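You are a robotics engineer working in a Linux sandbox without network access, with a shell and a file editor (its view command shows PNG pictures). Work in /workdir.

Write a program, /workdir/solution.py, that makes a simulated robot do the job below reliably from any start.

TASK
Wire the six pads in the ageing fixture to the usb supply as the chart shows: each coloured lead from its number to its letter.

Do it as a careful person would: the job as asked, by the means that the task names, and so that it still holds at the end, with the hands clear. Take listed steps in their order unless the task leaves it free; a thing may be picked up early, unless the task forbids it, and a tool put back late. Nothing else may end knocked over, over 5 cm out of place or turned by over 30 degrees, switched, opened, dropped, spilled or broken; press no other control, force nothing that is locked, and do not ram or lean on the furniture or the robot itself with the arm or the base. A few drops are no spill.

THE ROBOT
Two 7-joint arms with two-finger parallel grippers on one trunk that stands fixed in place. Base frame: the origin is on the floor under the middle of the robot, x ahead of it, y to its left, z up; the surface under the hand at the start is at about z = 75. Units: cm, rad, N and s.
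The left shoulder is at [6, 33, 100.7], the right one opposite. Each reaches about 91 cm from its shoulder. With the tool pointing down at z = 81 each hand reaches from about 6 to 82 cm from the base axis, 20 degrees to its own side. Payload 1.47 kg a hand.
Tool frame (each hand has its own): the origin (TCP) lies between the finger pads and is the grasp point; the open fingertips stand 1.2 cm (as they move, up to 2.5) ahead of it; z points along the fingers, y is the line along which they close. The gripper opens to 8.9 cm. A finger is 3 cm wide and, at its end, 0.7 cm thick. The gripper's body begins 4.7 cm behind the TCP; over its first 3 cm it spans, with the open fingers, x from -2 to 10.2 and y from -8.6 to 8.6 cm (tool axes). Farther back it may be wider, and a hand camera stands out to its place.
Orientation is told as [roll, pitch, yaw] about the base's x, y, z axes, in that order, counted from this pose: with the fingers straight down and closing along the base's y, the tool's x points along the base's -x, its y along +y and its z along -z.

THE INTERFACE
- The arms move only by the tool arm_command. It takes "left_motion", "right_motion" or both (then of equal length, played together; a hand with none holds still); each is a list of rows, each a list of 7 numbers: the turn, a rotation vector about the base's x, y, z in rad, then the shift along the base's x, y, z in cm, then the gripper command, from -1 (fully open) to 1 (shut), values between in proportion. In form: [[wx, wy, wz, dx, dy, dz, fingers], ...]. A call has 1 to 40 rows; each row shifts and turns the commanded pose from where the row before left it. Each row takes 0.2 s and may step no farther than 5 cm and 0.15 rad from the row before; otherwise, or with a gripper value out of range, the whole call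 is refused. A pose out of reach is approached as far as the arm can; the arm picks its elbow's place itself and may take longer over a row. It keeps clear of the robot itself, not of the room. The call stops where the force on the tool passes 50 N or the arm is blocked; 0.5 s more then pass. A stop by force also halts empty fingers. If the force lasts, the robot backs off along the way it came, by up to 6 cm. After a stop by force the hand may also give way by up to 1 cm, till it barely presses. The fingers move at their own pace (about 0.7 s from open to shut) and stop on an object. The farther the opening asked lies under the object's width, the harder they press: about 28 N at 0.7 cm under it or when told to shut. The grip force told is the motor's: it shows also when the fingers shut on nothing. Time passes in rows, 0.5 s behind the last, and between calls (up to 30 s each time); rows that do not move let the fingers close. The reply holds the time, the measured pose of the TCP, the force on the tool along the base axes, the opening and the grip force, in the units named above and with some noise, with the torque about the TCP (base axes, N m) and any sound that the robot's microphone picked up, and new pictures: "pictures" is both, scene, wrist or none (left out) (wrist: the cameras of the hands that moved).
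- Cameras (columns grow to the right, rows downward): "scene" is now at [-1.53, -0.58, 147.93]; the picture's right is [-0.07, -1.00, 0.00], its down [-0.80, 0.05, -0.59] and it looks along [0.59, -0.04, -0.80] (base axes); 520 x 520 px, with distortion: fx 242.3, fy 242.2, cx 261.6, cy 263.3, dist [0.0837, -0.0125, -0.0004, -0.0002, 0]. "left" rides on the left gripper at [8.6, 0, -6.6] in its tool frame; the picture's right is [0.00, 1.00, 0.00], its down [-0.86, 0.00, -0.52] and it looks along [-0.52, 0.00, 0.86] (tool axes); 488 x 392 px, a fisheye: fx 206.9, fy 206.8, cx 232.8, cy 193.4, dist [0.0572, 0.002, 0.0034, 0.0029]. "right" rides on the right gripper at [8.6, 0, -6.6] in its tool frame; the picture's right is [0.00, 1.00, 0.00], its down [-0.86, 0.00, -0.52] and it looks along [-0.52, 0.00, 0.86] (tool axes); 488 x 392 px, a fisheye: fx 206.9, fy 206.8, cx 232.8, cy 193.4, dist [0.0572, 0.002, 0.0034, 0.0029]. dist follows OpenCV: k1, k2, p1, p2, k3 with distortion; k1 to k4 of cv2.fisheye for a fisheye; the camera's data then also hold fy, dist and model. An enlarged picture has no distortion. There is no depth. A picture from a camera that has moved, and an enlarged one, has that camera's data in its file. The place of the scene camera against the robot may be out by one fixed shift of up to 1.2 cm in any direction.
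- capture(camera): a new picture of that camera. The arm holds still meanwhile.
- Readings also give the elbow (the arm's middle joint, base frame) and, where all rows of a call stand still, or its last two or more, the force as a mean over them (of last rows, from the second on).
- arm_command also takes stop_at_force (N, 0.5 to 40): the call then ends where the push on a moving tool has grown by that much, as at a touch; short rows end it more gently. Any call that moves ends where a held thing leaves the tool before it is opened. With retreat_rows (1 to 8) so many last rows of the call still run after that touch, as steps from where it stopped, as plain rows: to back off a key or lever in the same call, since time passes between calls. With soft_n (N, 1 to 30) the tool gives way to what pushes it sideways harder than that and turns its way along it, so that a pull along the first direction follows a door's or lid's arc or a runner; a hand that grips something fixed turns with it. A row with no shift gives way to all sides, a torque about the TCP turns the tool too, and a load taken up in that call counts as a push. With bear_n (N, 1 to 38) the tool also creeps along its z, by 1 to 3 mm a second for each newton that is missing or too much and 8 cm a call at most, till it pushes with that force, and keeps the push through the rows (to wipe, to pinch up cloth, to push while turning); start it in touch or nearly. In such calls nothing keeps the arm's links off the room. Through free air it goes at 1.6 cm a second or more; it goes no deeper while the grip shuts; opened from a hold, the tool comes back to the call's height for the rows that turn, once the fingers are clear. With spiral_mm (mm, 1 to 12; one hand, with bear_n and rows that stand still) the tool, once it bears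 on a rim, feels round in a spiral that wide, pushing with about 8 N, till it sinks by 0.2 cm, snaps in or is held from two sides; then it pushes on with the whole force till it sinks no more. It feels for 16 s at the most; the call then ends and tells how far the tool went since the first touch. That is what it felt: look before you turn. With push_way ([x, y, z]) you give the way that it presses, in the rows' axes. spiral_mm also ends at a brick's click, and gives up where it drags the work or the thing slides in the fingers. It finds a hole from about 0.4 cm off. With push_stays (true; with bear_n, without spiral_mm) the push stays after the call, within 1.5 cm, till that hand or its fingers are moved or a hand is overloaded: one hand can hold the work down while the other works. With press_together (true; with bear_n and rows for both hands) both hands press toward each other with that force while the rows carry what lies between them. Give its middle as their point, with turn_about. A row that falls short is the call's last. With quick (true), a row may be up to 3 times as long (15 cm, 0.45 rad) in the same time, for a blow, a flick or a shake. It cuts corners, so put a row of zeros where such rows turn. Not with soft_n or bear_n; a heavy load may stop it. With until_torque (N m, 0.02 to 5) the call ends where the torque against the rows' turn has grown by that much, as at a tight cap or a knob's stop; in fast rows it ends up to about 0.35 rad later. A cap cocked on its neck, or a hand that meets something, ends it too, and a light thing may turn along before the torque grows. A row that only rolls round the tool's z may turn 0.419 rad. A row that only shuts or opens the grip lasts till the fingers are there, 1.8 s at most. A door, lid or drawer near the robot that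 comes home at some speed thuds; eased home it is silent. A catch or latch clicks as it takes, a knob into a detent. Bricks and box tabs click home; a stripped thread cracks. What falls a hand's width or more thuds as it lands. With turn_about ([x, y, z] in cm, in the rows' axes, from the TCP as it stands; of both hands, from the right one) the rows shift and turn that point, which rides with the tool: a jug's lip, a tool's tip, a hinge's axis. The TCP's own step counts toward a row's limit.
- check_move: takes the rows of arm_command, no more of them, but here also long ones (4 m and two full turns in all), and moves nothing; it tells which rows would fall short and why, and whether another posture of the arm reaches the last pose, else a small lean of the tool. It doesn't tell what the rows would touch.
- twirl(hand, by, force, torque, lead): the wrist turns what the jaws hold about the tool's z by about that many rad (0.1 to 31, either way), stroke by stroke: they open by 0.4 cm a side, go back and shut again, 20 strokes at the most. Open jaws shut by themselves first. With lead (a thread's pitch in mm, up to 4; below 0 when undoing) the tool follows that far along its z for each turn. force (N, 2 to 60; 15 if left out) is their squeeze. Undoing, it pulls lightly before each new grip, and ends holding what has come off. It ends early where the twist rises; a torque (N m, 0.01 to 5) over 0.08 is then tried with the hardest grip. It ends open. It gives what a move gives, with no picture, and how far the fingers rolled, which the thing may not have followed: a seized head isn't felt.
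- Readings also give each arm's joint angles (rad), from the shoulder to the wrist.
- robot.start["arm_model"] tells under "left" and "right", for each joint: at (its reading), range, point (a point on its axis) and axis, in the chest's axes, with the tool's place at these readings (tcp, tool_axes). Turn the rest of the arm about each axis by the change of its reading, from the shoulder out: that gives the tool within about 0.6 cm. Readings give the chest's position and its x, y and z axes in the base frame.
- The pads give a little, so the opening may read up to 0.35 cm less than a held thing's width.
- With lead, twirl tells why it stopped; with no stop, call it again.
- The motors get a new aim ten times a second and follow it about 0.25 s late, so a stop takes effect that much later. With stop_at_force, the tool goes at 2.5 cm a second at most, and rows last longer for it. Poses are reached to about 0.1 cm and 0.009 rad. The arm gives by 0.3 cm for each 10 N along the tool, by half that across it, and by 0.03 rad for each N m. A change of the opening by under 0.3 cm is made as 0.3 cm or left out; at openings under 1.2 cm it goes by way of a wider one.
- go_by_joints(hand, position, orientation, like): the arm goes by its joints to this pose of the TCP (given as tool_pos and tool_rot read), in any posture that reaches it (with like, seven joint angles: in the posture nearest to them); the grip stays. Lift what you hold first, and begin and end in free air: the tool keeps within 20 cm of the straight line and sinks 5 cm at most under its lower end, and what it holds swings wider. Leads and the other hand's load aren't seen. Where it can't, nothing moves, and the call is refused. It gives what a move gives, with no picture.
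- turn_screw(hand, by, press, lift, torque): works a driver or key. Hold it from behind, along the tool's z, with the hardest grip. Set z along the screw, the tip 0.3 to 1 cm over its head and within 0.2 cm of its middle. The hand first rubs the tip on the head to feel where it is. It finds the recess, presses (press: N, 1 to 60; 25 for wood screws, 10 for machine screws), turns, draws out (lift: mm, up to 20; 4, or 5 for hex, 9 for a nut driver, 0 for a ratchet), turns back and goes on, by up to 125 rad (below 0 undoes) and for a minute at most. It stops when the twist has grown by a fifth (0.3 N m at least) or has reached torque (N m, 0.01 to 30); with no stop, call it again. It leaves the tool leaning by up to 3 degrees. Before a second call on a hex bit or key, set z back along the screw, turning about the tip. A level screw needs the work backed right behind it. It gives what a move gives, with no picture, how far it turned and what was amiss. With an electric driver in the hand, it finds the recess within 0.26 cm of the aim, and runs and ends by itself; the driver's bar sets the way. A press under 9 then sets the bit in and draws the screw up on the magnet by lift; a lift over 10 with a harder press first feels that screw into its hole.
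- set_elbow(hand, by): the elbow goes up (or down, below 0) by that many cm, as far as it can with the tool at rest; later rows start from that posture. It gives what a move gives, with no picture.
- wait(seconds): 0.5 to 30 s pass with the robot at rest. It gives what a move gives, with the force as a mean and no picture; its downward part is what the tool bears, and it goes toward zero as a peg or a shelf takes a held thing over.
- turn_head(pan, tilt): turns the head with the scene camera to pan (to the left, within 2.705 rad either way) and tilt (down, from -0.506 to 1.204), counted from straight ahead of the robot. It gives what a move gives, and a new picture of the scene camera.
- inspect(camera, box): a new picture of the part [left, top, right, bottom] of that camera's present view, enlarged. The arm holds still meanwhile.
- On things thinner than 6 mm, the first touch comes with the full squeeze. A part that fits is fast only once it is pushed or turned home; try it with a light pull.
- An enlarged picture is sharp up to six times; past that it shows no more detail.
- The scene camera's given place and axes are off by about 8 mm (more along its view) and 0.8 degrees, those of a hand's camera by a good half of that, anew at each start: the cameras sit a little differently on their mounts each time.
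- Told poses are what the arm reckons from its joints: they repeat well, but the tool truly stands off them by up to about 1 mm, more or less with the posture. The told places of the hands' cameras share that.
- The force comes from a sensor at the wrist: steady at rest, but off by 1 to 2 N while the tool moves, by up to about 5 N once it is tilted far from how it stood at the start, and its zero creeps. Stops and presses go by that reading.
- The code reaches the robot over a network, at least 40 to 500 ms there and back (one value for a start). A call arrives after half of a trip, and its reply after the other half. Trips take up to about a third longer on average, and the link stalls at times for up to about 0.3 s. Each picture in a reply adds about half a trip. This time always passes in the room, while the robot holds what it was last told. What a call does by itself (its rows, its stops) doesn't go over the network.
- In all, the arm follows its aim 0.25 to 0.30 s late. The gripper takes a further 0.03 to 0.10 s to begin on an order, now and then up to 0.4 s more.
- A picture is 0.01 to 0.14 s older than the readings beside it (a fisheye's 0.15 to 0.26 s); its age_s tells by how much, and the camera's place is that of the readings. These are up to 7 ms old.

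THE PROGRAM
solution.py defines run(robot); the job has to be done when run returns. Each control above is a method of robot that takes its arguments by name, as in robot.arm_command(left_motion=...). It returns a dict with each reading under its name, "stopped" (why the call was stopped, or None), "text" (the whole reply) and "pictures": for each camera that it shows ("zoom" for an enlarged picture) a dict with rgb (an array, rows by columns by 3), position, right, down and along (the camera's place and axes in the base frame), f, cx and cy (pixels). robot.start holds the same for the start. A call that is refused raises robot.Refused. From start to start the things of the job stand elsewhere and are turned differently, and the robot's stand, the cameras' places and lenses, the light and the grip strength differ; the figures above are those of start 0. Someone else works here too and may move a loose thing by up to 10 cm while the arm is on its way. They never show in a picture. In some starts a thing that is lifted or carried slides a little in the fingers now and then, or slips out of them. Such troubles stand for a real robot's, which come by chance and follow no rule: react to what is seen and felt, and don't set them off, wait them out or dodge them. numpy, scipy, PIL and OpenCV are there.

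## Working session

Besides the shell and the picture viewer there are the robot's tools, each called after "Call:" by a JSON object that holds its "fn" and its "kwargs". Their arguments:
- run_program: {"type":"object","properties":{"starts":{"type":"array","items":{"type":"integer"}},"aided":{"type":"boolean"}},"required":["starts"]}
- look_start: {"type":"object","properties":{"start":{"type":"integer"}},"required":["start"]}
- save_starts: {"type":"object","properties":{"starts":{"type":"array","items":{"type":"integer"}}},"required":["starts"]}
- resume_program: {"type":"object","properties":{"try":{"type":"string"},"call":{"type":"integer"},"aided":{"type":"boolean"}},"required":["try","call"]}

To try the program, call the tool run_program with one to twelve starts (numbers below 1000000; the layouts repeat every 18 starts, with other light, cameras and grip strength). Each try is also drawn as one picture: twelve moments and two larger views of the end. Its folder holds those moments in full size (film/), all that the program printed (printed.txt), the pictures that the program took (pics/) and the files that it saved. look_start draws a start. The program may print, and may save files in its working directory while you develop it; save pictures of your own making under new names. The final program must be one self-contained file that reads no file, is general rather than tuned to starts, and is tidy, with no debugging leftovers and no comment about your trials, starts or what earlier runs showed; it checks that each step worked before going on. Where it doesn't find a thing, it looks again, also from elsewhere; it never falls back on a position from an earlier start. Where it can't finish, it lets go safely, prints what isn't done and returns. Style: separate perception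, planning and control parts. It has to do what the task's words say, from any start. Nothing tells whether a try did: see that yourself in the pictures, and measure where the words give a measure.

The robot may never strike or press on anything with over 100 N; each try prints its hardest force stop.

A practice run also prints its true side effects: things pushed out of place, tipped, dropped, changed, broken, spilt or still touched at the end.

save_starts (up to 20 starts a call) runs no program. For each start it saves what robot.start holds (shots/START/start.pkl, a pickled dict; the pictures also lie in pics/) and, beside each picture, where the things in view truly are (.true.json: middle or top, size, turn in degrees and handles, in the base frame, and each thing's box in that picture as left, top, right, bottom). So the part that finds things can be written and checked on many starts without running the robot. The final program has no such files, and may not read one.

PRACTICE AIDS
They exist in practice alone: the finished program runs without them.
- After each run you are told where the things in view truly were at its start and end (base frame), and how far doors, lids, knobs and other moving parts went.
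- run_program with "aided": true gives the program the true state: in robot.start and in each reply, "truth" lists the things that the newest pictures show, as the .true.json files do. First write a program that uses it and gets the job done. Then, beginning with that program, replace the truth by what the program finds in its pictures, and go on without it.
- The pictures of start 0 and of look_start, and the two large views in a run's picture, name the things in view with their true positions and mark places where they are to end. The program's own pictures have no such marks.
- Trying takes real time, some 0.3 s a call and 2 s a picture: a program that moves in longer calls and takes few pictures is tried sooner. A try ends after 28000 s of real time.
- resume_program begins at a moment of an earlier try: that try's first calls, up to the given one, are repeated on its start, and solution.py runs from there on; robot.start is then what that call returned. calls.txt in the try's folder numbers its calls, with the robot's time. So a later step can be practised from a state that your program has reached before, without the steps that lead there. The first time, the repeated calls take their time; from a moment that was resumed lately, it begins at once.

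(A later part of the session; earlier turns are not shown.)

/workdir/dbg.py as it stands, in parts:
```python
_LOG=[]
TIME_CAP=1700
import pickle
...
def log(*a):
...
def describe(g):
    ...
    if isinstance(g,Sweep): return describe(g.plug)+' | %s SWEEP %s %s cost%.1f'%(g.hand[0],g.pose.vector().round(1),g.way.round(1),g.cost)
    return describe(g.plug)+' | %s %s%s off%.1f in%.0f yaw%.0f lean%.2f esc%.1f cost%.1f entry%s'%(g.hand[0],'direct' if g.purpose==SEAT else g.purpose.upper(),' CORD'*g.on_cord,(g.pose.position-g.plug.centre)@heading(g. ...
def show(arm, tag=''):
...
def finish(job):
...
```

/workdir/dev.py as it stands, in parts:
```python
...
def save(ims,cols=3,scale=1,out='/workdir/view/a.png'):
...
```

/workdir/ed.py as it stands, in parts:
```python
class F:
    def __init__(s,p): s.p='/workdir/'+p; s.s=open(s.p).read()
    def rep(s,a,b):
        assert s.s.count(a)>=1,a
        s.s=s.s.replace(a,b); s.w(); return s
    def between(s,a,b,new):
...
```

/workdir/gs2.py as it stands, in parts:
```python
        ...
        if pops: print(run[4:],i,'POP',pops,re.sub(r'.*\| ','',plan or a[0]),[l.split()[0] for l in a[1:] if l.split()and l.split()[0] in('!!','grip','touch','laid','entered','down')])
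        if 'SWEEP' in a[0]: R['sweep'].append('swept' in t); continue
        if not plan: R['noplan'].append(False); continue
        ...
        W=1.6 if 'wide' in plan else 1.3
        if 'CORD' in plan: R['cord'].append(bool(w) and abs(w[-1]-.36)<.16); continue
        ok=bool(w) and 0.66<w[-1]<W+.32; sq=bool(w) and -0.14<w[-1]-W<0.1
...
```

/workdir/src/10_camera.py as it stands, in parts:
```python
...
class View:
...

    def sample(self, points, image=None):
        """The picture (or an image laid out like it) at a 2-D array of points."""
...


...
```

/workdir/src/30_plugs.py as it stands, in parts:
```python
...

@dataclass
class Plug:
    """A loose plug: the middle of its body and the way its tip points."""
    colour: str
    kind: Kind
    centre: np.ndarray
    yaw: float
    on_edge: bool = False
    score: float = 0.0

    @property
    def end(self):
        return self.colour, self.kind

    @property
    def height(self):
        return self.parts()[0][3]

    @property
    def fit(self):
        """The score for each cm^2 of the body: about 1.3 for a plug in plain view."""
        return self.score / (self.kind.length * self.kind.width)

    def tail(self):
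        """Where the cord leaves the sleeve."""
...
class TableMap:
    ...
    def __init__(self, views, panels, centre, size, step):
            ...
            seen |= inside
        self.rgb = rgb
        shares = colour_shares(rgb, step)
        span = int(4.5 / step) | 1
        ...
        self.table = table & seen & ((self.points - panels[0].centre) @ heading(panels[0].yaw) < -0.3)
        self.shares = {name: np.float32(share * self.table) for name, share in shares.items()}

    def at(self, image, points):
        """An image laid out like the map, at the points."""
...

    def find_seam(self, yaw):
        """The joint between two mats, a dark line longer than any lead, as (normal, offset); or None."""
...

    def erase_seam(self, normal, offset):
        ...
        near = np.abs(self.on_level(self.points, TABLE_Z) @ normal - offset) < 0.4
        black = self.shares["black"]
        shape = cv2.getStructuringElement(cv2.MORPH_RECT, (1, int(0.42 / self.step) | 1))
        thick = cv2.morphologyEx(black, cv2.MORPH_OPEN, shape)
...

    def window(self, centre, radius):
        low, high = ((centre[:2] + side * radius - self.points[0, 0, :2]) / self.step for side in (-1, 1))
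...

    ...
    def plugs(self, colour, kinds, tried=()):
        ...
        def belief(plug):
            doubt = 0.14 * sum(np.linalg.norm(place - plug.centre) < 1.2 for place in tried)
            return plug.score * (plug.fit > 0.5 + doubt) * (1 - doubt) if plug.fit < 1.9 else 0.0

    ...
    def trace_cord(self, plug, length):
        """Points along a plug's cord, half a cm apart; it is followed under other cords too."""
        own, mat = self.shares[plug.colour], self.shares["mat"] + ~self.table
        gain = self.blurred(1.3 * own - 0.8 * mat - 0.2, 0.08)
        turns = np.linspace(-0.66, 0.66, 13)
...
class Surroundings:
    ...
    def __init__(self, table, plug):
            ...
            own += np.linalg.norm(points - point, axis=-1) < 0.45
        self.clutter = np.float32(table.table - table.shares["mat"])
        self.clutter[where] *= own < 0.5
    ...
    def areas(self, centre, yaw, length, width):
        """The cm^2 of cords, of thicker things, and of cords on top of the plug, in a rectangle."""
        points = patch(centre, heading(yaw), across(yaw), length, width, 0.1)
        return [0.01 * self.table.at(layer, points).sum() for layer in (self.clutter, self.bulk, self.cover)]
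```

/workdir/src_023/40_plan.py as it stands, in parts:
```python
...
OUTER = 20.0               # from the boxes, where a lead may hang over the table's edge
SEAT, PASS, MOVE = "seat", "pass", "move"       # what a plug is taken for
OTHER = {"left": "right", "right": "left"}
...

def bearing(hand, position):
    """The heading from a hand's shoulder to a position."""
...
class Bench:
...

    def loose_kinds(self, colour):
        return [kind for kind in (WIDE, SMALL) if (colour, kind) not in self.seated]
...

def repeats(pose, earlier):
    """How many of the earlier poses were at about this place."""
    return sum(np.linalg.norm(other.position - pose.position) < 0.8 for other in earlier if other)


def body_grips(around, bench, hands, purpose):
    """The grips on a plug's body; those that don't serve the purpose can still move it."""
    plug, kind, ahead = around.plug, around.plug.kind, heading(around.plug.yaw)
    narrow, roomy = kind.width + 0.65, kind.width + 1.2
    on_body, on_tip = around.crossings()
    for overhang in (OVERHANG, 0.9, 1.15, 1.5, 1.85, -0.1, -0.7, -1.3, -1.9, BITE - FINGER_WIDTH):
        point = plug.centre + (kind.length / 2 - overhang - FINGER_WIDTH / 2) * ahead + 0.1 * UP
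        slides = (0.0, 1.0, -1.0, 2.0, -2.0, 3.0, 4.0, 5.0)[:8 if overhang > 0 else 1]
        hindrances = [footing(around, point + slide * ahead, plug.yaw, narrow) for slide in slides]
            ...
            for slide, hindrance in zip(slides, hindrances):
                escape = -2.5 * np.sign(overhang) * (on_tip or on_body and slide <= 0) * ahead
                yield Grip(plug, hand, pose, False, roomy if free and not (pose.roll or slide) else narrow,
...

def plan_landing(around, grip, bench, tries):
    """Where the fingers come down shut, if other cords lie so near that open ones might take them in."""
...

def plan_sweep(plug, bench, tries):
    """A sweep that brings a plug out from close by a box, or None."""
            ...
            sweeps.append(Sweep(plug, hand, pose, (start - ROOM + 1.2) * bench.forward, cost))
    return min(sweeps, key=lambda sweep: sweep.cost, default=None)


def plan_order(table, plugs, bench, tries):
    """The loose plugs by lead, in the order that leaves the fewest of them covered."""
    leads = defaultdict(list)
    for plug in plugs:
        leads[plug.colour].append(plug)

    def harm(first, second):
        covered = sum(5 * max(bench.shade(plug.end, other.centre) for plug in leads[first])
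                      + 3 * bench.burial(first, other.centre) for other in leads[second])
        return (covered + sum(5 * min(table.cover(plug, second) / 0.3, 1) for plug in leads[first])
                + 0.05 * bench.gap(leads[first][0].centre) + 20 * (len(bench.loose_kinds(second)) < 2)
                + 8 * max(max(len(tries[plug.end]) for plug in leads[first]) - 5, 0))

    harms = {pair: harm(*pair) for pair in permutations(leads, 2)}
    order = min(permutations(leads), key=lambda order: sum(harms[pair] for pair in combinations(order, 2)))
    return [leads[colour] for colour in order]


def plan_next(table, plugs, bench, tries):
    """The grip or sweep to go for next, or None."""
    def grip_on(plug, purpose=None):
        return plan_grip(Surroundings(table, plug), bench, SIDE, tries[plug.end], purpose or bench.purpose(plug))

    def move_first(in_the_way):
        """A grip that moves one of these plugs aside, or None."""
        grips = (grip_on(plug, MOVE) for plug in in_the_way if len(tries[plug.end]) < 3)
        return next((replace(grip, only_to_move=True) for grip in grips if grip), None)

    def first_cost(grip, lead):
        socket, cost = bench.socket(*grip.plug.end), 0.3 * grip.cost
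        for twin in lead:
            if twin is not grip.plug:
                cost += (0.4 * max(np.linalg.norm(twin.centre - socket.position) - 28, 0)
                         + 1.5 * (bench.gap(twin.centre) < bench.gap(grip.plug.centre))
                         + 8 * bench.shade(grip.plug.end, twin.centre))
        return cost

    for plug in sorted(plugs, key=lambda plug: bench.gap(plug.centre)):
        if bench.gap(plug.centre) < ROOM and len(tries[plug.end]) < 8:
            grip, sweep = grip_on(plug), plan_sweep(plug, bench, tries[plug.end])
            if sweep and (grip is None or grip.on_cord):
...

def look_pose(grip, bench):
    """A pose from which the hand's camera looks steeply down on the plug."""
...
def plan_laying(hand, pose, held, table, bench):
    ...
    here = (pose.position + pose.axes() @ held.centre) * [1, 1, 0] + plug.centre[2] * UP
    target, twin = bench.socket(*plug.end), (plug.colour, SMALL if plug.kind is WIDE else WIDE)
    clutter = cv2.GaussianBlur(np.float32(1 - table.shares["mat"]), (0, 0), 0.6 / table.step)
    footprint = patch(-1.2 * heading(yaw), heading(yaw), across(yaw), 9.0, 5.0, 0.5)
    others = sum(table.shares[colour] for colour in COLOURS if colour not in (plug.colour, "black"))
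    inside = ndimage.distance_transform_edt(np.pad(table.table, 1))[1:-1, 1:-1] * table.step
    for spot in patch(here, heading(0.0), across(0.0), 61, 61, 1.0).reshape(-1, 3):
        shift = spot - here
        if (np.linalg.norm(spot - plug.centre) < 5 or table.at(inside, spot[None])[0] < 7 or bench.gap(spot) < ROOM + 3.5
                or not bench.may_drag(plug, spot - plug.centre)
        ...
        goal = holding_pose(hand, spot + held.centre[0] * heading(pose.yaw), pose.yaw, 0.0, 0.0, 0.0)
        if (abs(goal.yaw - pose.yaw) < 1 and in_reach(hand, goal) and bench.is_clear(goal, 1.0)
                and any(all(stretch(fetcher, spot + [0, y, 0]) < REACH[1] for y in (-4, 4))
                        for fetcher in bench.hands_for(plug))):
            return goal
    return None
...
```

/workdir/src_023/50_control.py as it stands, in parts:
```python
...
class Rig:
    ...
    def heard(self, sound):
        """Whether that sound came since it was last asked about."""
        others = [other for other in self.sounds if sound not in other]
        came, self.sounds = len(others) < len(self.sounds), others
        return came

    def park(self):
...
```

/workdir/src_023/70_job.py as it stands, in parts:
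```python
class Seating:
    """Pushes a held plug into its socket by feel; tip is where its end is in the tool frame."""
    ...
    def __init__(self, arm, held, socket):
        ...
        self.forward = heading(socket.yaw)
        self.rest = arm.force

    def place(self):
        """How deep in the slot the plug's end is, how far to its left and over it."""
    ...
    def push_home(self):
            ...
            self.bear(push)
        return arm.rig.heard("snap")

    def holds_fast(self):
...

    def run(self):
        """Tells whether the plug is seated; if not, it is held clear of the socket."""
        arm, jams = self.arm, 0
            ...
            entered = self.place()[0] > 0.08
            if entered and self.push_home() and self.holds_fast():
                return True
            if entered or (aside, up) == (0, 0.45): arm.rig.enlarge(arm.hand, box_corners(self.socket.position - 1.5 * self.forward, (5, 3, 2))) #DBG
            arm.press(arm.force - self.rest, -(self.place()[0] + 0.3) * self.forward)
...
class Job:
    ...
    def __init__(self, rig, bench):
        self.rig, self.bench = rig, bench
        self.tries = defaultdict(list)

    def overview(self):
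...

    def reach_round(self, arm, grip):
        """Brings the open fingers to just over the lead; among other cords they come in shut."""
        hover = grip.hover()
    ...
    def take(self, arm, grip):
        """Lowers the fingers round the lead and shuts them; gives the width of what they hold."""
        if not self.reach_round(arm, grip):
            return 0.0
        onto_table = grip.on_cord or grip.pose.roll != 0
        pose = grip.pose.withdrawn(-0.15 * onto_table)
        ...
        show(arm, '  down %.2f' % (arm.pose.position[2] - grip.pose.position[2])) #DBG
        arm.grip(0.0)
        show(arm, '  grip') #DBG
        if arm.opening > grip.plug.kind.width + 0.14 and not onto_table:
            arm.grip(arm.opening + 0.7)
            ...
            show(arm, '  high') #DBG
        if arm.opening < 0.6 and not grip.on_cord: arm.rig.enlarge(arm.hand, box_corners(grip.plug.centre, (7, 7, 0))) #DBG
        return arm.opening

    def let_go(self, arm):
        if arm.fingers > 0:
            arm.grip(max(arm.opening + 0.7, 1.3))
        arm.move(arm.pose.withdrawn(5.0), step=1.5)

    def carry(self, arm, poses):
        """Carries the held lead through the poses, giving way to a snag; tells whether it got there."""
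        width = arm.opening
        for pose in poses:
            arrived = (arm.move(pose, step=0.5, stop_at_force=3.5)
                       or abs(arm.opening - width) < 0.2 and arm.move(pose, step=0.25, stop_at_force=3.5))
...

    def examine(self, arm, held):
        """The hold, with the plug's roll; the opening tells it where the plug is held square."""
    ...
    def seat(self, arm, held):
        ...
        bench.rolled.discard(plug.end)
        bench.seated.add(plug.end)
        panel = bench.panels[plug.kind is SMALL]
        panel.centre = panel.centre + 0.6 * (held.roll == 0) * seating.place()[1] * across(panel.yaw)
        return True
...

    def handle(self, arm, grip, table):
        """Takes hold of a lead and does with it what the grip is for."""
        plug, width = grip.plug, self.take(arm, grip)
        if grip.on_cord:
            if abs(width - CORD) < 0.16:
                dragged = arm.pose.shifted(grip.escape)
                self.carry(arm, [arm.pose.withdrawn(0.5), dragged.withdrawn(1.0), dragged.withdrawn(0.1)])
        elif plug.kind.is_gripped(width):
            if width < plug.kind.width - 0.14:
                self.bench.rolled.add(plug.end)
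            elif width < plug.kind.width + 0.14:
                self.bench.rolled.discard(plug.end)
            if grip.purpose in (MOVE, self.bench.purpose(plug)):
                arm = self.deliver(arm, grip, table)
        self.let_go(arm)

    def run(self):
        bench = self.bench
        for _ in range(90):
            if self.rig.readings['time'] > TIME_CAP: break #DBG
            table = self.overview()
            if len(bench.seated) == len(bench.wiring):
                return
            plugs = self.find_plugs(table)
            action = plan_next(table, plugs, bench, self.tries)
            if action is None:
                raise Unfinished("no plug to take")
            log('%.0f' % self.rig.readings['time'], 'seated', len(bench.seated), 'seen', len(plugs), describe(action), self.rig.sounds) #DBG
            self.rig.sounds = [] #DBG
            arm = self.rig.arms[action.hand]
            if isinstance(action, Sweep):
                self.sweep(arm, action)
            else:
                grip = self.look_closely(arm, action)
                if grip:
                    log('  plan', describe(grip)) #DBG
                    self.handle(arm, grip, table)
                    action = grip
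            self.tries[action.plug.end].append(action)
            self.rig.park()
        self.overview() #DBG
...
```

View /workdir/view/a.png

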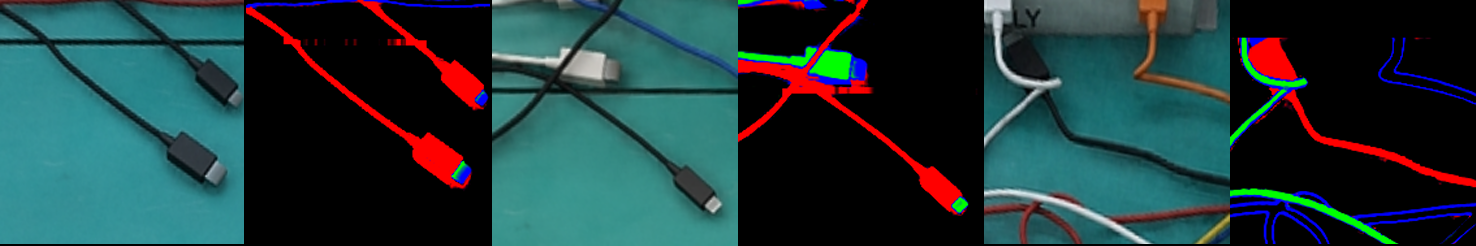

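```bash
cd /workdir && cat > /tmp/e4.py <<'E'
from ed import F
f=F('src/30_plugs.py')
f.between('        black = self.shares["black"]\n','    def window(','''        thick = cv2.morphologyEx(self.shares["black"], cv2.MORPH_OPEN, np.ones((int(0.6 / self.step) | 1, 1), np.uint8))
        self.seam = near * (self.shares["black"] - thick)
        self.shares["black"] -= self.seam
        self.shares["mat"] += self.seam

''')
f.rep('''for name, share in shares.items()}
''','''for name, share in shares.items()}
        self.seam = np.zeros_like(self.shares["mat"])
''')
f.rep('own, mat = self.shares[plug.colour], self.shares["mat"] + ~self.table\n','own, mat = self.shares[plug.colour], self.shares["mat"] - self.seam + ~self.table\n')
f.rep('''    def find_seam(''','''    def clutter(self):
        """A map of all that lies on the mat."""
        return np.float32(self.table - self.shares["mat"])

    def area(self, image, centre, yaw, length, width):
        """The cm^2 that an image fills of a rectangle."""
        return 0.01 * self.at(image, patch(centre, heading(yaw), across(yaw), length, width, 0.1)).sum()

    def find_seam(''')
f.rep('self.clutter = np.float32(table.table - table.shares["mat"])','self.clutter = table.clutter()')
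f.between('        points = patch(centre, heading(yaw), across(yaw), length, width, 0.1)\n        return [0.01',None,'''        return [self.table.area(layer, centre, yaw, length, width) for layer in (self.clutter, self.bulk, self.cover)]


''')
f.rep('        self.rgb = rgb\n','        self.rgb = rgb #DBG\n')

f=F('src/40_plan.py')
f.between('@dataclass\nclass Grip:','@dataclass\nclass Held','''@dataclass
class Grip:
    """A way to take hold of a plug.

    The fingers come down at entry from the pose and slide to it, which pushes
    other cords off the plug; the escape draws the plug out from under them.
    """
    plug: Plug
    hand: str
    pose: Pose
    cost: float
    opening: float
    entry: np.ndarray
    escape: np.ndarray
    purpose: str
    landing: Pose = None
    only_to_move: bool = False

    def hover(self):
        """The pose from which the fingers go down, with their tips just over the plug."""
        return self.pose.shifted(self.entry).withdrawn(self.plug.height)


''')
f.between('@dataclass\nclass Sweep','def bearing','''@dataclass
class Sweep:
    """A push along the table with the shut fingers."""
    plug: Plug
    hand: str
    pose: Pose
    cost: float
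    way: np.ndarray


@dataclass
class Pull:
    """A grip on a plug's cord, and the pose to which it is drawn."""
    plug: Plug
    hand: str
    pose: Pose
    cost: float
    goal: Pose


''')
f.rep('''    def loose_kinds(self, colour):''','''    def can_fetch(self, plug, place):
        """Whether a plug could go to its socket from a place."""
        return any(all(REACH[0] < stretch(hand, place + [0, y, 0]) < REACH[1] for y in (-4, 4))
                   for hand in self.hands_for(plug))

    def seated_plug(self, colour, kind):
        socket = self.socket(colour, kind)
        return Plug(colour, kind, socket.position - kind.length / 2 * self.forward, socket.yaw)

    def loose_kinds(self, colour):''')
f.between('def repeats(pose','def body_grips','''def repeats(pose, earlier):
    """How many of the earlier poses were at about this place."""
    return sum(np.linalg.norm(other.position - pose.position) < 0.8 for other in earlier if other)


def vain_tries(plug, tries, way):
    """The earlier tries of one way (Grip, Sweep or Pull) that left the plug where it now lies."""
    return [earlier for earlier in tries
            if isinstance(earlier, way) and np.linalg.norm(earlier.plug.centre - plug.centre) < 2.0]


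''')
f.rep('slides = (0.0, 1.0, -1.0, 2.0, -2.0, 3.0, 4.0, 5.0)[:8 if overhang > 0 else 1]','slides = (0.0, 1.0, -1.0, 2.0, -2.0) if overhang > 0 else (0.0,)')
f.between('                escape = -2.5','def plan_landing','''                escape = (-2.5 * np.sign(overhang) if on_tip or on_body and slide <= 0 else 3.0 * (slide > 0)) * ahead
                yield Grip(plug, hand, pose, cost + hindrance + 0.2 * abs(slide),
                           roomy if free and not (pose.roll or slide) else narrow,
                           slide * ahead, escape, purpose if serves else MOVE)


def plan_grip(around, bench, hands, tries, purpose):
    """The best grip on a plug, or None; what has failed where the plug now lies counts against."""
    failed = [earlier.hover() for earlier in vain_tries(around.plug, tries, Grip)]
    grips = list(body_grips(around, bench, hands, purpose))
    for grip in grips:
        twists = grip.purpose == SEAT and grip.plug.kind is WIDE and grip.hand == "right"
        grip.cost += (0.1 * abs(grip.pose.yaw) + 0.5 * twists + 1.5 * len(failed) + 2 * repeats(grip.hover(), failed)
                      + 0.15 * sum(earlier.hand == grip.hand for earlier in tries[1:]))
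    for grip in sorted(grips, key=lambda grip: grip.cost):
        if bench.is_clear(grip.pose.shifted(grip.entry)):
            freed = grip.pose.shifted(grip.escape + 0.3 * UP)
            can_escape = in_reach(grip.hand, freed) and bench.is_clear(freed) and bench.may_drag(grip.plug, grip.escape)
            return replace(grip, escape=grip.escape * can_escape)
    return None


''')
f.between('def plan_sweep(','def plan_order','''def plan_sweep(table, plug, bench, tries):
    """A sweep that brings a plug out from close by a box, by its body or its cord; or None."""
    failed, sweeps = [earlier.pose for earlier in vain_tries(plug, tries, Sweep)], []
    body = plug.centre + np.linspace(1.0, -1.0, 5)[:, None] * plug.kind.length / 2 * heading(plug.yaw)
    line = np.vstack([body, table.trace_cord(plug, 8.0)])
    rooms = np.array([bench.gap(point) for point in line]) - np.where(np.arange(len(line)) < 5, 1.9, 1.1)
    for index, hand, side in product(range(2, len(line), 2), SIDE, (-1, 1)):
        point, back = line[index] * [1, 1, 0] + TABLE_Z * UP, np.linalg.norm(line[index] - plug.centre)
        room = rooms[np.abs((line - point) @ across(bench.panels[0].yaw)) < FINGER_WIDTH / 2 + 0.3].min()
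        start, end = max(room - 0.7, 0.85), ROOM - 1.2 + min(0.6 * back, 3.0)
        pose = holding_pose(hand, point + (bench.gap(point) - start) * bench.forward,
                            bench.panels[0].yaw + side * np.pi / 2, 0.0, -0.5 * side, 0.0)
        way = (start - end) * bench.forward
        if (end > bench.gap(point) - 0.8 and in_reach(hand, pose)
                and all(bench.clears_plugs(pose.shifted(share * way)) for share in (0.0, 0.3))):
            cost = (5.5 + 0.3 * back + 8 * max(start - room, 0) + 0.1 * abs(pose.yaw)
                    + len(failed) + 2 * repeats(pose, failed))
            sweeps.append(Sweep(plug, hand, pose, cost, way))
    return min(sweeps, key=lambda sweep: sweep.cost, default=None)


def cord_holds(table, plug, bench):
    """The places to grip a plug's cord: (point, heading toward the plug, length of cord to it, hindrance)."""
    cord, clutter = table.trace_cord(plug, 32.0), table.clutter()
    for index in range(3, len(cord) - 2, 2):
        point, yaw = cord[index], np.arctan2(*(cord[index - 2] - cord[index + 2])[1::-1])
        beside = sum(table.area(clutter, point + side * 1.2 * across(yaw), yaw, FINGER_WIDTH + 1.0, 1.4)
                     for side in (-1, 1))
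        hidden = sum(table.lies_over(colour, cord[max(index - 4, 0):index + 5])
                     for colour in COLOURS if colour != plug.colour)
        shade = max((bench.shade(end, point) for end in bench.seated), default=0.0)
        yield point, yaw, np.linalg.norm(plug.tail() - plug.centre) + 0.5 * index, 2 * beside + 4 * hidden + 4 * shade


def plan_pull(table, plug, twin, bench, tries):
    """The best way to draw a plug into the open by its cord, or None; twin is the lead's other plug, if known."""
    crowd = table.blurred(sum(table.shares[colour] for colour in COLOURS if colour != plug.colour), 1.5)
    margin, options = table.margin(), []
    failed = [earlier.pose for earlier in vain_tries(plug, tries, Pull)]
    for point, yaw, run, hindrance in cord_holds(table, plug, bench):
        for turn, length in product(np.linspace(-1.5, 1.5, 7), (6.0, 9.0, 12.0, 16.0, 20.0)):
            goal = point - length * heading(yaw + turn)
            line = (plug.centre - goal) * [1, 1, 0]
            spot = goal + run * line / np.linalg.norm(line)
            overdrawn = np.linalg.norm(goal - twin.centre) - (LEAD_LENGTH - run - 5.0) if twin else 0.0
            margins = table.at(margin, [goal, spot])
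            if (np.linalg.norm(line) < run + 3.0 or margins[0] < 3.0 or bench.gap(goal) < ROOM + 2.0
                    or not bench.may_drag(plug, goal - point) or overdrawn > 0 and twin.end in bench.seated):
                continue
            cost = (3.5 + hindrance + 0.1 * run + 0.08 * length + 0.5 * abs(turn) + 0.4 * max(overdrawn, 0)
                    + 40 * table.at(crowd, [spot])[0] + max(ROOM + 3.0 - bench.gap(spot), 0) + max(5.0 - margins[1], 0)
                    + 0.4 * max(length / 2 + 3.0 - run, 0) + 3 * (not bench.can_fetch(plug, spot))
                    + (max(4.0 - np.linalg.norm(spot - twin.centre), 0) if twin else 0.0))
            for hand, flip in product(SIDE, (0.0, np.pi)):
                pose = holding_pose(hand, point, yaw + flip, 0.0, 0.0, 0.0)
                there = Pose(pose.position + goal - point, pose.yaw + wrap(np.arctan2(line[1], line[0]) - yaw))
                cost_there = cost + 0.1 * abs(pose.yaw) + len(failed) + 3 * repeats(pose, failed)
                options.append(Pull(plug, hand, pose, cost_there, there))
    return next((pull for pull in sorted(options, key=lambda pull: pull.cost)
                 if in_reach(pull.hand, pull.pose) and in_reach(pull.hand, pull.goal)
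                 and abs(wound(pull.hand, pull.goal.position, pull.goal.yaw) - pull.goal.yaw) < 1
                 and bench.is_clear(pull.pose, 0.5) and bench.is_clear(pull.goal, 0.5)), None)


''')
f.between('def plan_order','def look_pose','''def plan_order(table, plugs, bench, tries):
    """The loose plugs by lead, in the order that leaves the fewest of them covered."""
    leads, cords = defaultdict(list), {plug.end: table.trace_cord(plug, LEAD_LENGTH / 2) for plug in plugs}
    for plug in plugs:
        leads[plug.colour].append(plug)

    def harm(first, second):
        covered = sum(5 * max(bench.shade(plug.end, other.centre) for plug in leads[first])
                      + 3 * bench.burial(first, other.centre) for other in leads[second])
        beneath = sum(5 * min(table.cover(plug, second) / 0.3, 1)
                      + 1.5 * min(table.lies_over(second, cords[plug.end]) / 0.3, 1) for plug in leads[first])
        return (covered + beneath + 0.05 * bench.gap(leads[first][0].centre) + 20 * (len(bench.loose_kinds(second)) < 2)
                + 4 * max(max(len(tries[plug.end]) for plug in leads[first]) - 12, 0))

    harms = {pair: harm(*pair) for pair in permutations(leads, 2)}
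    order = min(permutations(leads), key=lambda order: sum(harms[pair] for pair in combinations(order, 2)))
    return [leads[colour] for colour in order]


class Planner:
    """Picks what to do next from a view of the table; tries holds the earlier actions on each plug."""

    def __init__(self, table, plugs, bench, tries):
        self.table, self.plugs, self.bench, self.tries = table, plugs, bench, tries

    def twin(self, plug):
        end = plug.colour, plug.kind.other
        if end in self.bench.seated:
            return self.bench.seated_plug(*end)
        return next((other for other in self.plugs if other.end == end), None)

    def grip(self, plug, purpose=None):
        """The best grip on a plug; None for the stand-in of one that doesn't show."""
        if not plug.score:
            return None
        return plan_grip(Surroundings(self.table, plug), self.bench, SIDE, self.tries[plug.end],
                         purpose or self.bench.purpose(plug))

    def move_first(self, in_the_way):
        """A good grip that moves one of these plugs aside, or None."""
        grips = (self.grip(plug, MOVE) for plug in in_the_way if len(self.tries[plug.end]) < 3)
        return next((replace(grip, only_to_move=True) for grip in grips if grip and grip.cost < 11), None)

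    def dislodge(self, plug):
        """The best way to bring a plug into the open without a grip on it, or None."""
        tries = self.tries[plug.end]
        actions = [plan_pull(self.table, plug, self.twin(plug), self.bench, tries)]
        if self.bench.gap(plug.centre) < ROOM + 0.5:
            actions.append(plan_sweep(self.table, plug, self.bench, tries))
        return cheapest(actions)

    def action(self, plug):
        grip = self.grip(plug)
        return grip if grip and grip.cost < 4.5 else cheapest([grip, self.dislodge(plug)])

    def cost_as_first(self, action):
        """The cost of an action, with what it would do to the lead's other plug if that is still loose."""
        plug, twin, bench = action.plug, self.twin(action.plug), self.bench
        if twin is None or twin.end in bench.seated:
            return action.cost
        return (0.3 * action.cost + 0.5 * max(np.linalg.norm(twin.centre - bench.socket(*plug.end).position) - 28, 0)
                + 1.5 * (bench.gap(twin.centre) < bench.gap(plug.centre)) + 8 * bench.shade(plug.end, twin.centre))

    def make_room(self, action):
        """The action, unless another plug has to be moved out of its way first."""
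        if not isinstance(action, Sweep):
            return action
        plug = action.plug
        return self.move_first(other for other in self.plugs if other is not plug
                               and np.linalg.norm(other.centre - plug.centre - action.way) < 4.0) or action

    def next_action(self):
        """Plugs that seated ones would shut in are fetched out first; then the leads go in one by one."""
        bench = self.bench
        for plug in sorted(self.plugs, key=lambda plug: bench.gap(plug.centre)):
            action = bench.gap(plug.centre) < ROOM and len(self.tries[plug.end]) < 8 and self.action(plug)
            if action and not isinstance(action, Grip):
                return self.make_room(action)
            if action and action.purpose == MOVE:
                return replace(action, only_to_move=True)
        leads = plan_order(self.table, self.plugs, bench, self.tries)
        shaded = self.move_first(other for first, second in combinations(leads, 2) for other in second
                                 if any(bench.shade(plug.end, other.centre) > 0.75 for plug in first))
        if shaded:
            return shaded
        for lead in leads:
            actions = [action for action in map(self.action, lead) if action]
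            if actions:
                return self.make_room(min(actions, key=self.cost_as_first))
        return None


''')
f.rep('def body_grips(','''def cheapest(actions):
    return min(filter(None, actions), key=lambda action: action.cost, default=None)


def body_grips(''')
f.rep('    return min(sweeps, key=lambda sweep: sweep.cost, default=None)','    return cheapest(sweeps)')
f.rep('(plug.colour, SMALL if plug.kind is WIDE else WIDE)','(plug.colour, plug.kind.other)')
f.rep('clutter = cv2.GaussianBlur(np.float32(1 - table.shares["mat"]), (0, 0), 0.6 / table.step)','clutter, margin = table.blurred(table.clutter(), 0.6), table.margin()')
f.rep('if colour not in (plug.colour, "black"))\n    inside = ndimage.distance_transform_edt(np.pad(table.table, 1))[1:-1, 1:-1] * table.step\n','if colour != plug.colour)\n')
f.rep('table.at(inside, spot[None])[0] < 7','table.at(margin, [spot])[0] < 7')
f.between('        if (abs(goal.yaw - pose.yaw) < 1 and','            return goal','''        if (abs(goal.yaw - pose.yaw) < 1 and in_reach(hand, goal) and bench.is_clear(goal, 1.0)
                and bench.can_fetch(plug, spot)):
''')
E
python3 /tmp/e4.py && grep -n "LEAD_SPAN" src/*.py
```

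```text
src/40_plan.py:8:LEAD_SPAN = 40.0           # how far a plug may be laid from its seated twin
src/40_plan.py:486:                or twin in bench.seated and np.linalg.norm(spot - bench.socket(*twin).position) > LEAD_SPAN):
```

```bash
cd /workdir && cat > /tmp/e5.py <<'E'
from ed import F
f=F('src/10_camera.py')
f.rep('''    def sample(self, points''','''    def above(self, point):
        """This view, cut off at the picture row in which a point is."""
        self.rgb = self.rgb[:int(self.project(point)[1])]
        return self

    def sample(self, points''')
f=F('src/30_plugs.py')
f.rep('doubt = 0.14 * sum(np.linalg.norm(place - plug.centre) < 1.2 for place in tried)','doubt = 0.15 * min(sum(np.linalg.norm(place - plug.centre) < 1.2 for place in tried), 4)')
f=F('src/40_plan.py')
f.rep('SEAT, PASS, MOVE =','EASY = 4.5                 # the cost of a grip under which no other way is weighed\nSEAT, PASS, MOVE =')
f.rep('grip.cost < 4.5','grip.cost < EASY')
f=F('src/50_control.py')
f.rep('''        """Whether that sound came since it was last asked about."""
        others = [other for other in self.sounds if sound not in other]
        came, self.sounds = len(others) < len(self.sounds), others
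        return came
''','''        """How often that sound came since it was last asked about."""
        count = sum(heard.count(sound) for heard in self.sounds)
        self.sounds = [heard.replace(sound, "") for heard in self.sounds]
        return count
''')
f=F('src/70_job.py')
f.rep('        return arm.rig.heard("snap")\n','        return arm.rig.heard("snap") > 0\n')
f.rep('''    def run(self):
        """Tells whether the plug is seated''','''    def press_again(self):
        """Takes hold of the seated plug once more and pushes it home, in case its latch has let go."""
        arm = self.arm
        arm.set_opening(self.kind.width + 0.8)
        if (arm.move(self.home.withdrawn(12.0).shifted(-5.0 * self.forward), self.home.withdrawn(3.0))
                and arm.move(self.home, step=0.3, stop_at_force=3.0)):
            arm.grip(0.0)
            self.rest = arm.force
            if self.kind.is_gripped(arm.opening):
                for push in (14, 18, 21, 0):
                    self.bear(push)

    def run(self):
        """Tells whether the plug is seated''')
f.rep('''self.push_home() and self.holds_fast():
''','''self.push_home() and self.holds_fast():
                self.home = arm.pose
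''')
f.rep('        self.rest = arm.force\n\n    def place','        self.rest, self.home = arm.force, None\n\n    def place')
f.between('        self.tries = defaultdict(list)\n','    def reach_round','''        self.tries, self.seatings = defaultdict(list), {}
        self.seam, self.unexplained_pops = None, 0

    def table_map(self, views, centre, size, step):
        table = TableMap(views, self.bench.panels, centre, size, step)
        if self.seam:
            table.erase_seam(*self.seam)
        return table

    def overview(self):
        """A map of the table from the head camera; plugs whose sockets show empty count as loose again."""
        bench, panels = self.bench, self.bench.panels
        middle = (panels[0].centre + panels[1].centre) / 2 * [1, 1, 0] + [-17, 0, TABLE_Z]
        views = [self.rig.enlarge("scene", box_corners(middle + [0, y, 0], (38, 48, 0))) for y in (-23, 23)]
        out = {(colour, kind) for colour, kind in bench.seated
               if any(bench.wiring[colour, kind] in find_slots(view, panels[kind is SMALL], 0.5) for view in views)}
        for colour, kind in out: log('  OUT', colour, kind.name) #DBG
        bench.seated -= out
        self.unexplained_pops += self.rig.heard("pop") - len(out)
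        self.seam = self.seam or self.table_map(views, middle, (42, 110), 0.08).find_seam(panels[0].yaw)
        return self.table_map(views, middle, (42, 110), 0.08)

    def plugs_in(self, table, colour, kinds):
        tried = [action.plug.centre for kind in kinds for action in self.tries[colour, kind] if isinstance(action, Grip)]
        return table.plugs(colour, kinds, tried)

    def search(self, wanted):
        """Looks along the table with the hands' cameras for plugs that the head camera doesn't see."""
        found = {}
        for hand, pose in search_poses(self.bench):
            if len(found) == len(wanted):
                break
            arm = self.rig.arms[hand]
            arm.move(pose, settle=1)
            view = self.rig.capture(hand).above(pose.position + pose.axes() @ [FINGER_WIDTH, 0.0, FINGERTIP])
            table = self.table_map([view], pose.position, (44, 44), 0.08)
            arm.park()
            found.update((plug.end, plug) for colour, kind in wanted
                         for plug in self.plugs_in(table, colour, [kind]) if plug.fit > 0.85)
            log('  *search', [describe(p) for p in found.values()]) #DBG
        return list(found.values())

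    def find_plugs(self, table):
        """The loose plugs; one that is needed and can't be found gets a stand-in at the end of its cord."""
        bench = self.bench
        plugs = [plug for colour in COLOURS for plug in self.plugs_in(table, colour, bench.loose_kinds(colour))]
        wanted = [end for end in bench.wiring if end not in bench.seated and end not in [plug.end for plug in plugs]
                  and (not plugs or len(bench.loose_kinds(end[0])) == 1)]
        plugs += self.search(wanted)
        twins = [bench.seated_plug(colour, kind.other) for colour, kind in wanted
                 if (colour, kind.other) in bench.seated and (colour, kind) not in [plug.end for plug in plugs]]
        return plugs + list(filter(None, map(table.lost_plug, twins)))

    def look_closely(self, arm, grip):
        """The grip, planned anew from the hand's own picture; None if there is none."""
        arm.set_opening(grip.opening)
        pose = look_pose(grip, self.bench)
        if not arm.move(pose.shifted([-4, 0, 3]), pose, settle=1):
            return None
        near = grip.plug.centre
        view = self.rig.enlarge(arm.hand, box_corners(near - 2 * heading(grip.plug.yaw), (13, 13, 0)))
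        table = self.table_map([view], near, (26, 26), 0.05)
        fits = [table.fit_plug(grip.plug.colour, kind, near) for kind in self.bench.loose_kinds(grip.plug.colour)]
        plug = max(fits, key=lambda plug: plug.score)
        log('  close', [describe(p) for p in fits]) #DBG
        if plug.fit < 0.4:
            return None
        around, tries = Surroundings(table, plug), self.tries[plug.end]
        purpose = MOVE if grip.only_to_move else self.bench.purpose(plug)
        grip = plan_grip(around, self.bench, [arm.hand], tries, purpose)
        return grip and replace(grip, landing=plan_landing(around, grip, self.bench, tries))

''')
f.rep('just over the lead; among','just over the plug; among')
f.rep('Lowers the fingers round the lead and','Lowers the fingers round the plug and')
f.rep('onto_table = grip.on_cord or grip.pose.roll != 0','onto_table = grip.pose.roll != 0')
f.rep('''        arm.grip(0.0)
        show(arm, '  grip') #DBG
        if arm.opening > grip''','''        if arm.pose.position[2] > grip.pose.position[2] + 0.4:
            arm.move(arm.pose.withdrawn(0.12))
        arm.grip(0.0)
        show(arm, '  grip') #DBG
        if arm.opening > grip''')
f.rep("        if arm.opening < 0.6 and not grip.on_cord: arm.rig.enlarge(arm.hand, box_corners(grip.plug.centre, (7, 7, 0))) #DBG\n","")
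f.between('    def let_go(','    def carry(','''    def let_go(self, arm):
        """Opens and draws back; away from the boxes the fingers spread, so that nothing stays wedged in them."""
        if arm.fingers > 0:
            arm.grip(max(arm.opening + 0.7, 1.3))
        if self.bench.gap(arm.pose.position) > ROOM + 1.5:
            arm.move(arm.pose.withdrawn(0.9))
            arm.grip(4.6)
        arm.move(arm.pose.withdrawn(5.0), step=1.5)

''')
f.rep('''    def examine(self''','''    def pull(self, arm, pull):
        """Grips a cord and draws its plug along the table."""
        arm.set_opening(CORD + 1.4)
        if arm.move(pull.pose.withdrawn(12.0).shifted([-3, 0, 0]), pull.pose.withdrawn(6.0), pull.pose.withdrawn(2.0)):
            arm.settle(pull.pose.withdrawn(0.9))
            arm.feel(-1.05 * UP, 2.5, step=0.2)
            show(arm, '  down %.2f' % (arm.pose.position[2] - pull.pose.position[2])) #DBG
            arm.grip(0.0)
            show(arm, '  grip') #DBG
            if abs(arm.opening - CORD) < 0.16:
                self.carry(arm, [arm.pose.withdrawn(0.6), pull.goal.withdrawn(1.3), pull.goal.withdrawn(0.3)])
        self.let_go(arm)

    def examine(self''')
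f.rep('''        bench.seated.add(plug.end)
''','''        bench.seated.add(plug.end)
        self.seatings[plug.end] = seating
''')
f.between('    def handle(',None,'''    def handle(self, arm, grip, table):
        """Takes hold of a plug and does with it what the grip is for."""
        plug, width = grip.plug, self.take(arm, grip)
        if plug.kind.is_gripped(width):
            if width < plug.kind.width - 0.14:
                self.bench.rolled.add(plug.end)
            elif width < plug.kind.width + 0.14:
                self.bench.rolled.discard(plug.end)
            if grip.purpose in (MOVE, self.bench.purpose(plug)):
                arm = self.deliver(arm, grip, table)
        self.let_go(arm)

    def perform(self, action, planner):
        """Carries out an action, or the better one that a closer look at the plug suggests."""
        if isinstance(action, Grip):
            planned, grip = action, self.look_closely(self.rig.arms[action.hand], action)
            action = grip if grip and grip.cost < EASY else cheapest([grip, planner.dislodge(planned.plug)])
            if not isinstance(action, Grip):
                self.tries[planned.plug.end].append(planned)
                self.rig.park()
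            if action is None:
                return
            log('  plan', describe(action)) #DBG
        arm = self.rig.arms[action.hand]
        if isinstance(action, Grip):
            self.handle(arm, action, planner.table)
        elif isinstance(action, Pull):
            self.pull(arm, action)
        else:
            self.sweep(arm, action)
        self.tries[action.plug.end].append(action)
        self.rig.park()

    def press_all_again(self):
        for seating in self.seatings.values():
            seating.press_again()
            self.let_go(seating.arm)
            self.rig.park()
        self.unexplained_pops = 0

    def run(self):
        bench, idle = self.bench, 0
        for _ in range(MOST_ACTIONS):
            if self.rig.readings['time'] > TIME_CAP: break #DBG
            table = self.overview()
            if len(bench.seated) == len(bench.wiring):
                if self.unexplained_pops <= 0:
                    return
                log('  *again') #DBG
                self.press_all_again()
                continue
            planner = Planner(table, self.find_plugs(table), bench, self.tries)
            action = planner.next_action()
            idle = 0 if action else idle + 1
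            if idle == 3:
                raise Unfinished("no way was found to get at a plug")
            if action:
                log('%.0f' % self.rig.readings['time'], 'seated', len(bench.seated), 'seen', len(planner.plugs), describe(action)) #DBG
                self.perform(action, planner)
        raise Unfinished("too many tries were needed")

    def missing(self):
        return [f"the {colour} lead's {kind.name} plug" for colour, kind in self.bench.wiring
                if (colour, kind) not in self.bench.seated]


def run(robot):
    rig, job = Rig(robot), None
    try:
        rig.park()
        panels, wide = survey_panels(rig)
        wiring, views = survey_chart(rig, panels, wide)
        job = Job(rig, Bench(calibrate(rig, panels, views), wiring))
        job.run()
    except (Unfinished, robot.Refused) as trouble:
        print(f"Not done ({trouble}). Not plugged in:", ", ".join(job.missing()) if job else "all leads")
        for arm in rig.arms.values() if job else ():
            job.let_go(arm)
        rig.park()
    finish(job) #DBG
''')
f.rep('class Seating:','MOST_ACTIONS = 160\n\n\nclass Seating:')
f=F('dbg.py')
f.rep('TIME_CAP=1700','TIME_CAP=2200')
f.rep("    return describe(g.plug)+' | %s %s%s off","    if isinstance(g,Pull): return describe(g.plug)+' | %s PULL at(%.0f,%.0f) by(%.0f,%.0f) cost%.1f'%(g.hand[0],*g.pose.position[:2],*(g.goal.position-g.pose.position)[:2],g.cost)\n    return describe(g.plug)+' | %s %s%s off")
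f.rep("' CORD'*g.on_cord","''")
f=F('gs2.py')
f.rep("        if 'SWEEP' in a[0]:","        plan=plan or a[0]*('PULL' in a[0] or 'SWEEP' in a[0])\n        if 'SWEEP' in plan:")
f.rep("'CORD' in plan","'PULL' in plan")
E
python3 /tmp/e5.py && ./build.sh dbg.py && cat > t13.py <<'E'
# plans on recorded overviews: t13.py RUN:idx[:end] ...
from t11 import *
exec(open('dbg.py').read())
ims=[]
for a in sys.argv[1:]:
    m,b,plugs=scene(a); im=canvas(m); t=time.time()
    for c,k in b.seated:
        if (c,k.other) not in b.seated and (c,k.other) not in [p.end for p in plugs]:
            l=m.lost_plug(b.seated_plug(c,k)); plugs+=[l]*bool(l)
    P=Planner(m,plugs,b,defaultdict(list)); g=P.next_action(); print(a[4:],'%.1fs'%(time.time()-t),re.sub(r'\[.*\]','',describe(g)) if g else None)
    for p in plugs:
        q=P.action(p)
        if isinstance(q,Pull):
            cv2.arrowedLine(im,px(m,q.pose.position),px(m,q.goal.position),(255,255,255),2,tipLength=0.1); cv2.line(im,px(m,q.pose.position),px(m,p.centre),(255,0,255),1)
        if isinstance(q,Sweep): s=q.pose.withdrawn(-FINGERTIP).position; cv2.arrowedLine(im,px(m,s),px(m,s+q.way),(255,255,0),2)
        cv2.putText(im[::-1,::-1].copy(),'',(0,0),0,1,0)
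    im=done(im,a,500)
    for p in plugs:
        q=P.action(p); x,y=px(m,p.centre); k=500/(m.rgb.shape[1]-300)
        cv2.putText(im,'%s%.0f'%(type(q).__name__[0] if not isinstance(q,Grip) else q.purpose[0],q.cost if q else 0),(int((m.rgb.shape[1]-x-150)*k)+6,int((m.rgb.shape[0]-y-20)*k)-4),0,0.4,(255,255,255),1)
    ims.append(im)
save(ims,3,1)
E
python3 t13.py 023_start1:0 023_start1:5 023_start1:12 023_start1:27 023_start9:8 023_start9:9 023_start16:8 023_start16:23 023_start16:27 023_start8:21 023_start14:8 023_start3:1
```

```text
start1:0 0.6s wide blue (55.9 -20.3) 78deg s1.59 | r MOVE off-0.7 in0 yaw-282 lean0.00 esc0.0 cost5.7 entry
start1:5 0.8s wide white (54.1 -6.9) -68deg s1.13 | l direct off-0.7 in1 yaw292 lean0.00 esc3.0 cost4.4 entry
start1:12 1.6s small red (50.6 -30.6) -138deg s1.76 | r PULL at(53,-28) by(-6,7) cost17.3
start1:27 0.5s wide white (61.3 -32.0) -60deg s1.15 | r SWEEP  cost7.3
start9:8 0.4s wide red (37.8 13.6) -97deg s1.33 | l direct off-0.7 in0 yaw263 lean0.00 esc0.0 cost0.5 entry
start9:9 0.5s wide black (20.1 12.4) 125deg s0.00 | l PULL at(25,5) by(6,-10) cost5.7
start16:8 0.7s wide red (58.0 -3.0) -74deg s1.05 | l PULL at(54,1) by(-5,3) cost5.5
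start16:23 0.2s wide red (49.9 11.6) 47deg s1.42 | l direct off-0.7 in0 yaw47 lean0.00 esc0.0 cost0.3 entry
start16:27 0.5s wide black (66.3 1.8) 33deg s1.12 | l SWEEP  cost6.8
start8:21 0.5s small white (51.8 16.8) -125deg s1.00 | l PULL at(54,34) by(-10,6) cost17.9
start14:8 0.6s wide blue (53.8 -25.1) 102deg s1.59 | r MOVE off-0.7 in0 yaw-258 lean0.00 esc0.0 cost5.8 entry
start3:1 0.2s small white (56.3 6.8) -103deg s1.18 | r SWEEP  cost12.6
```

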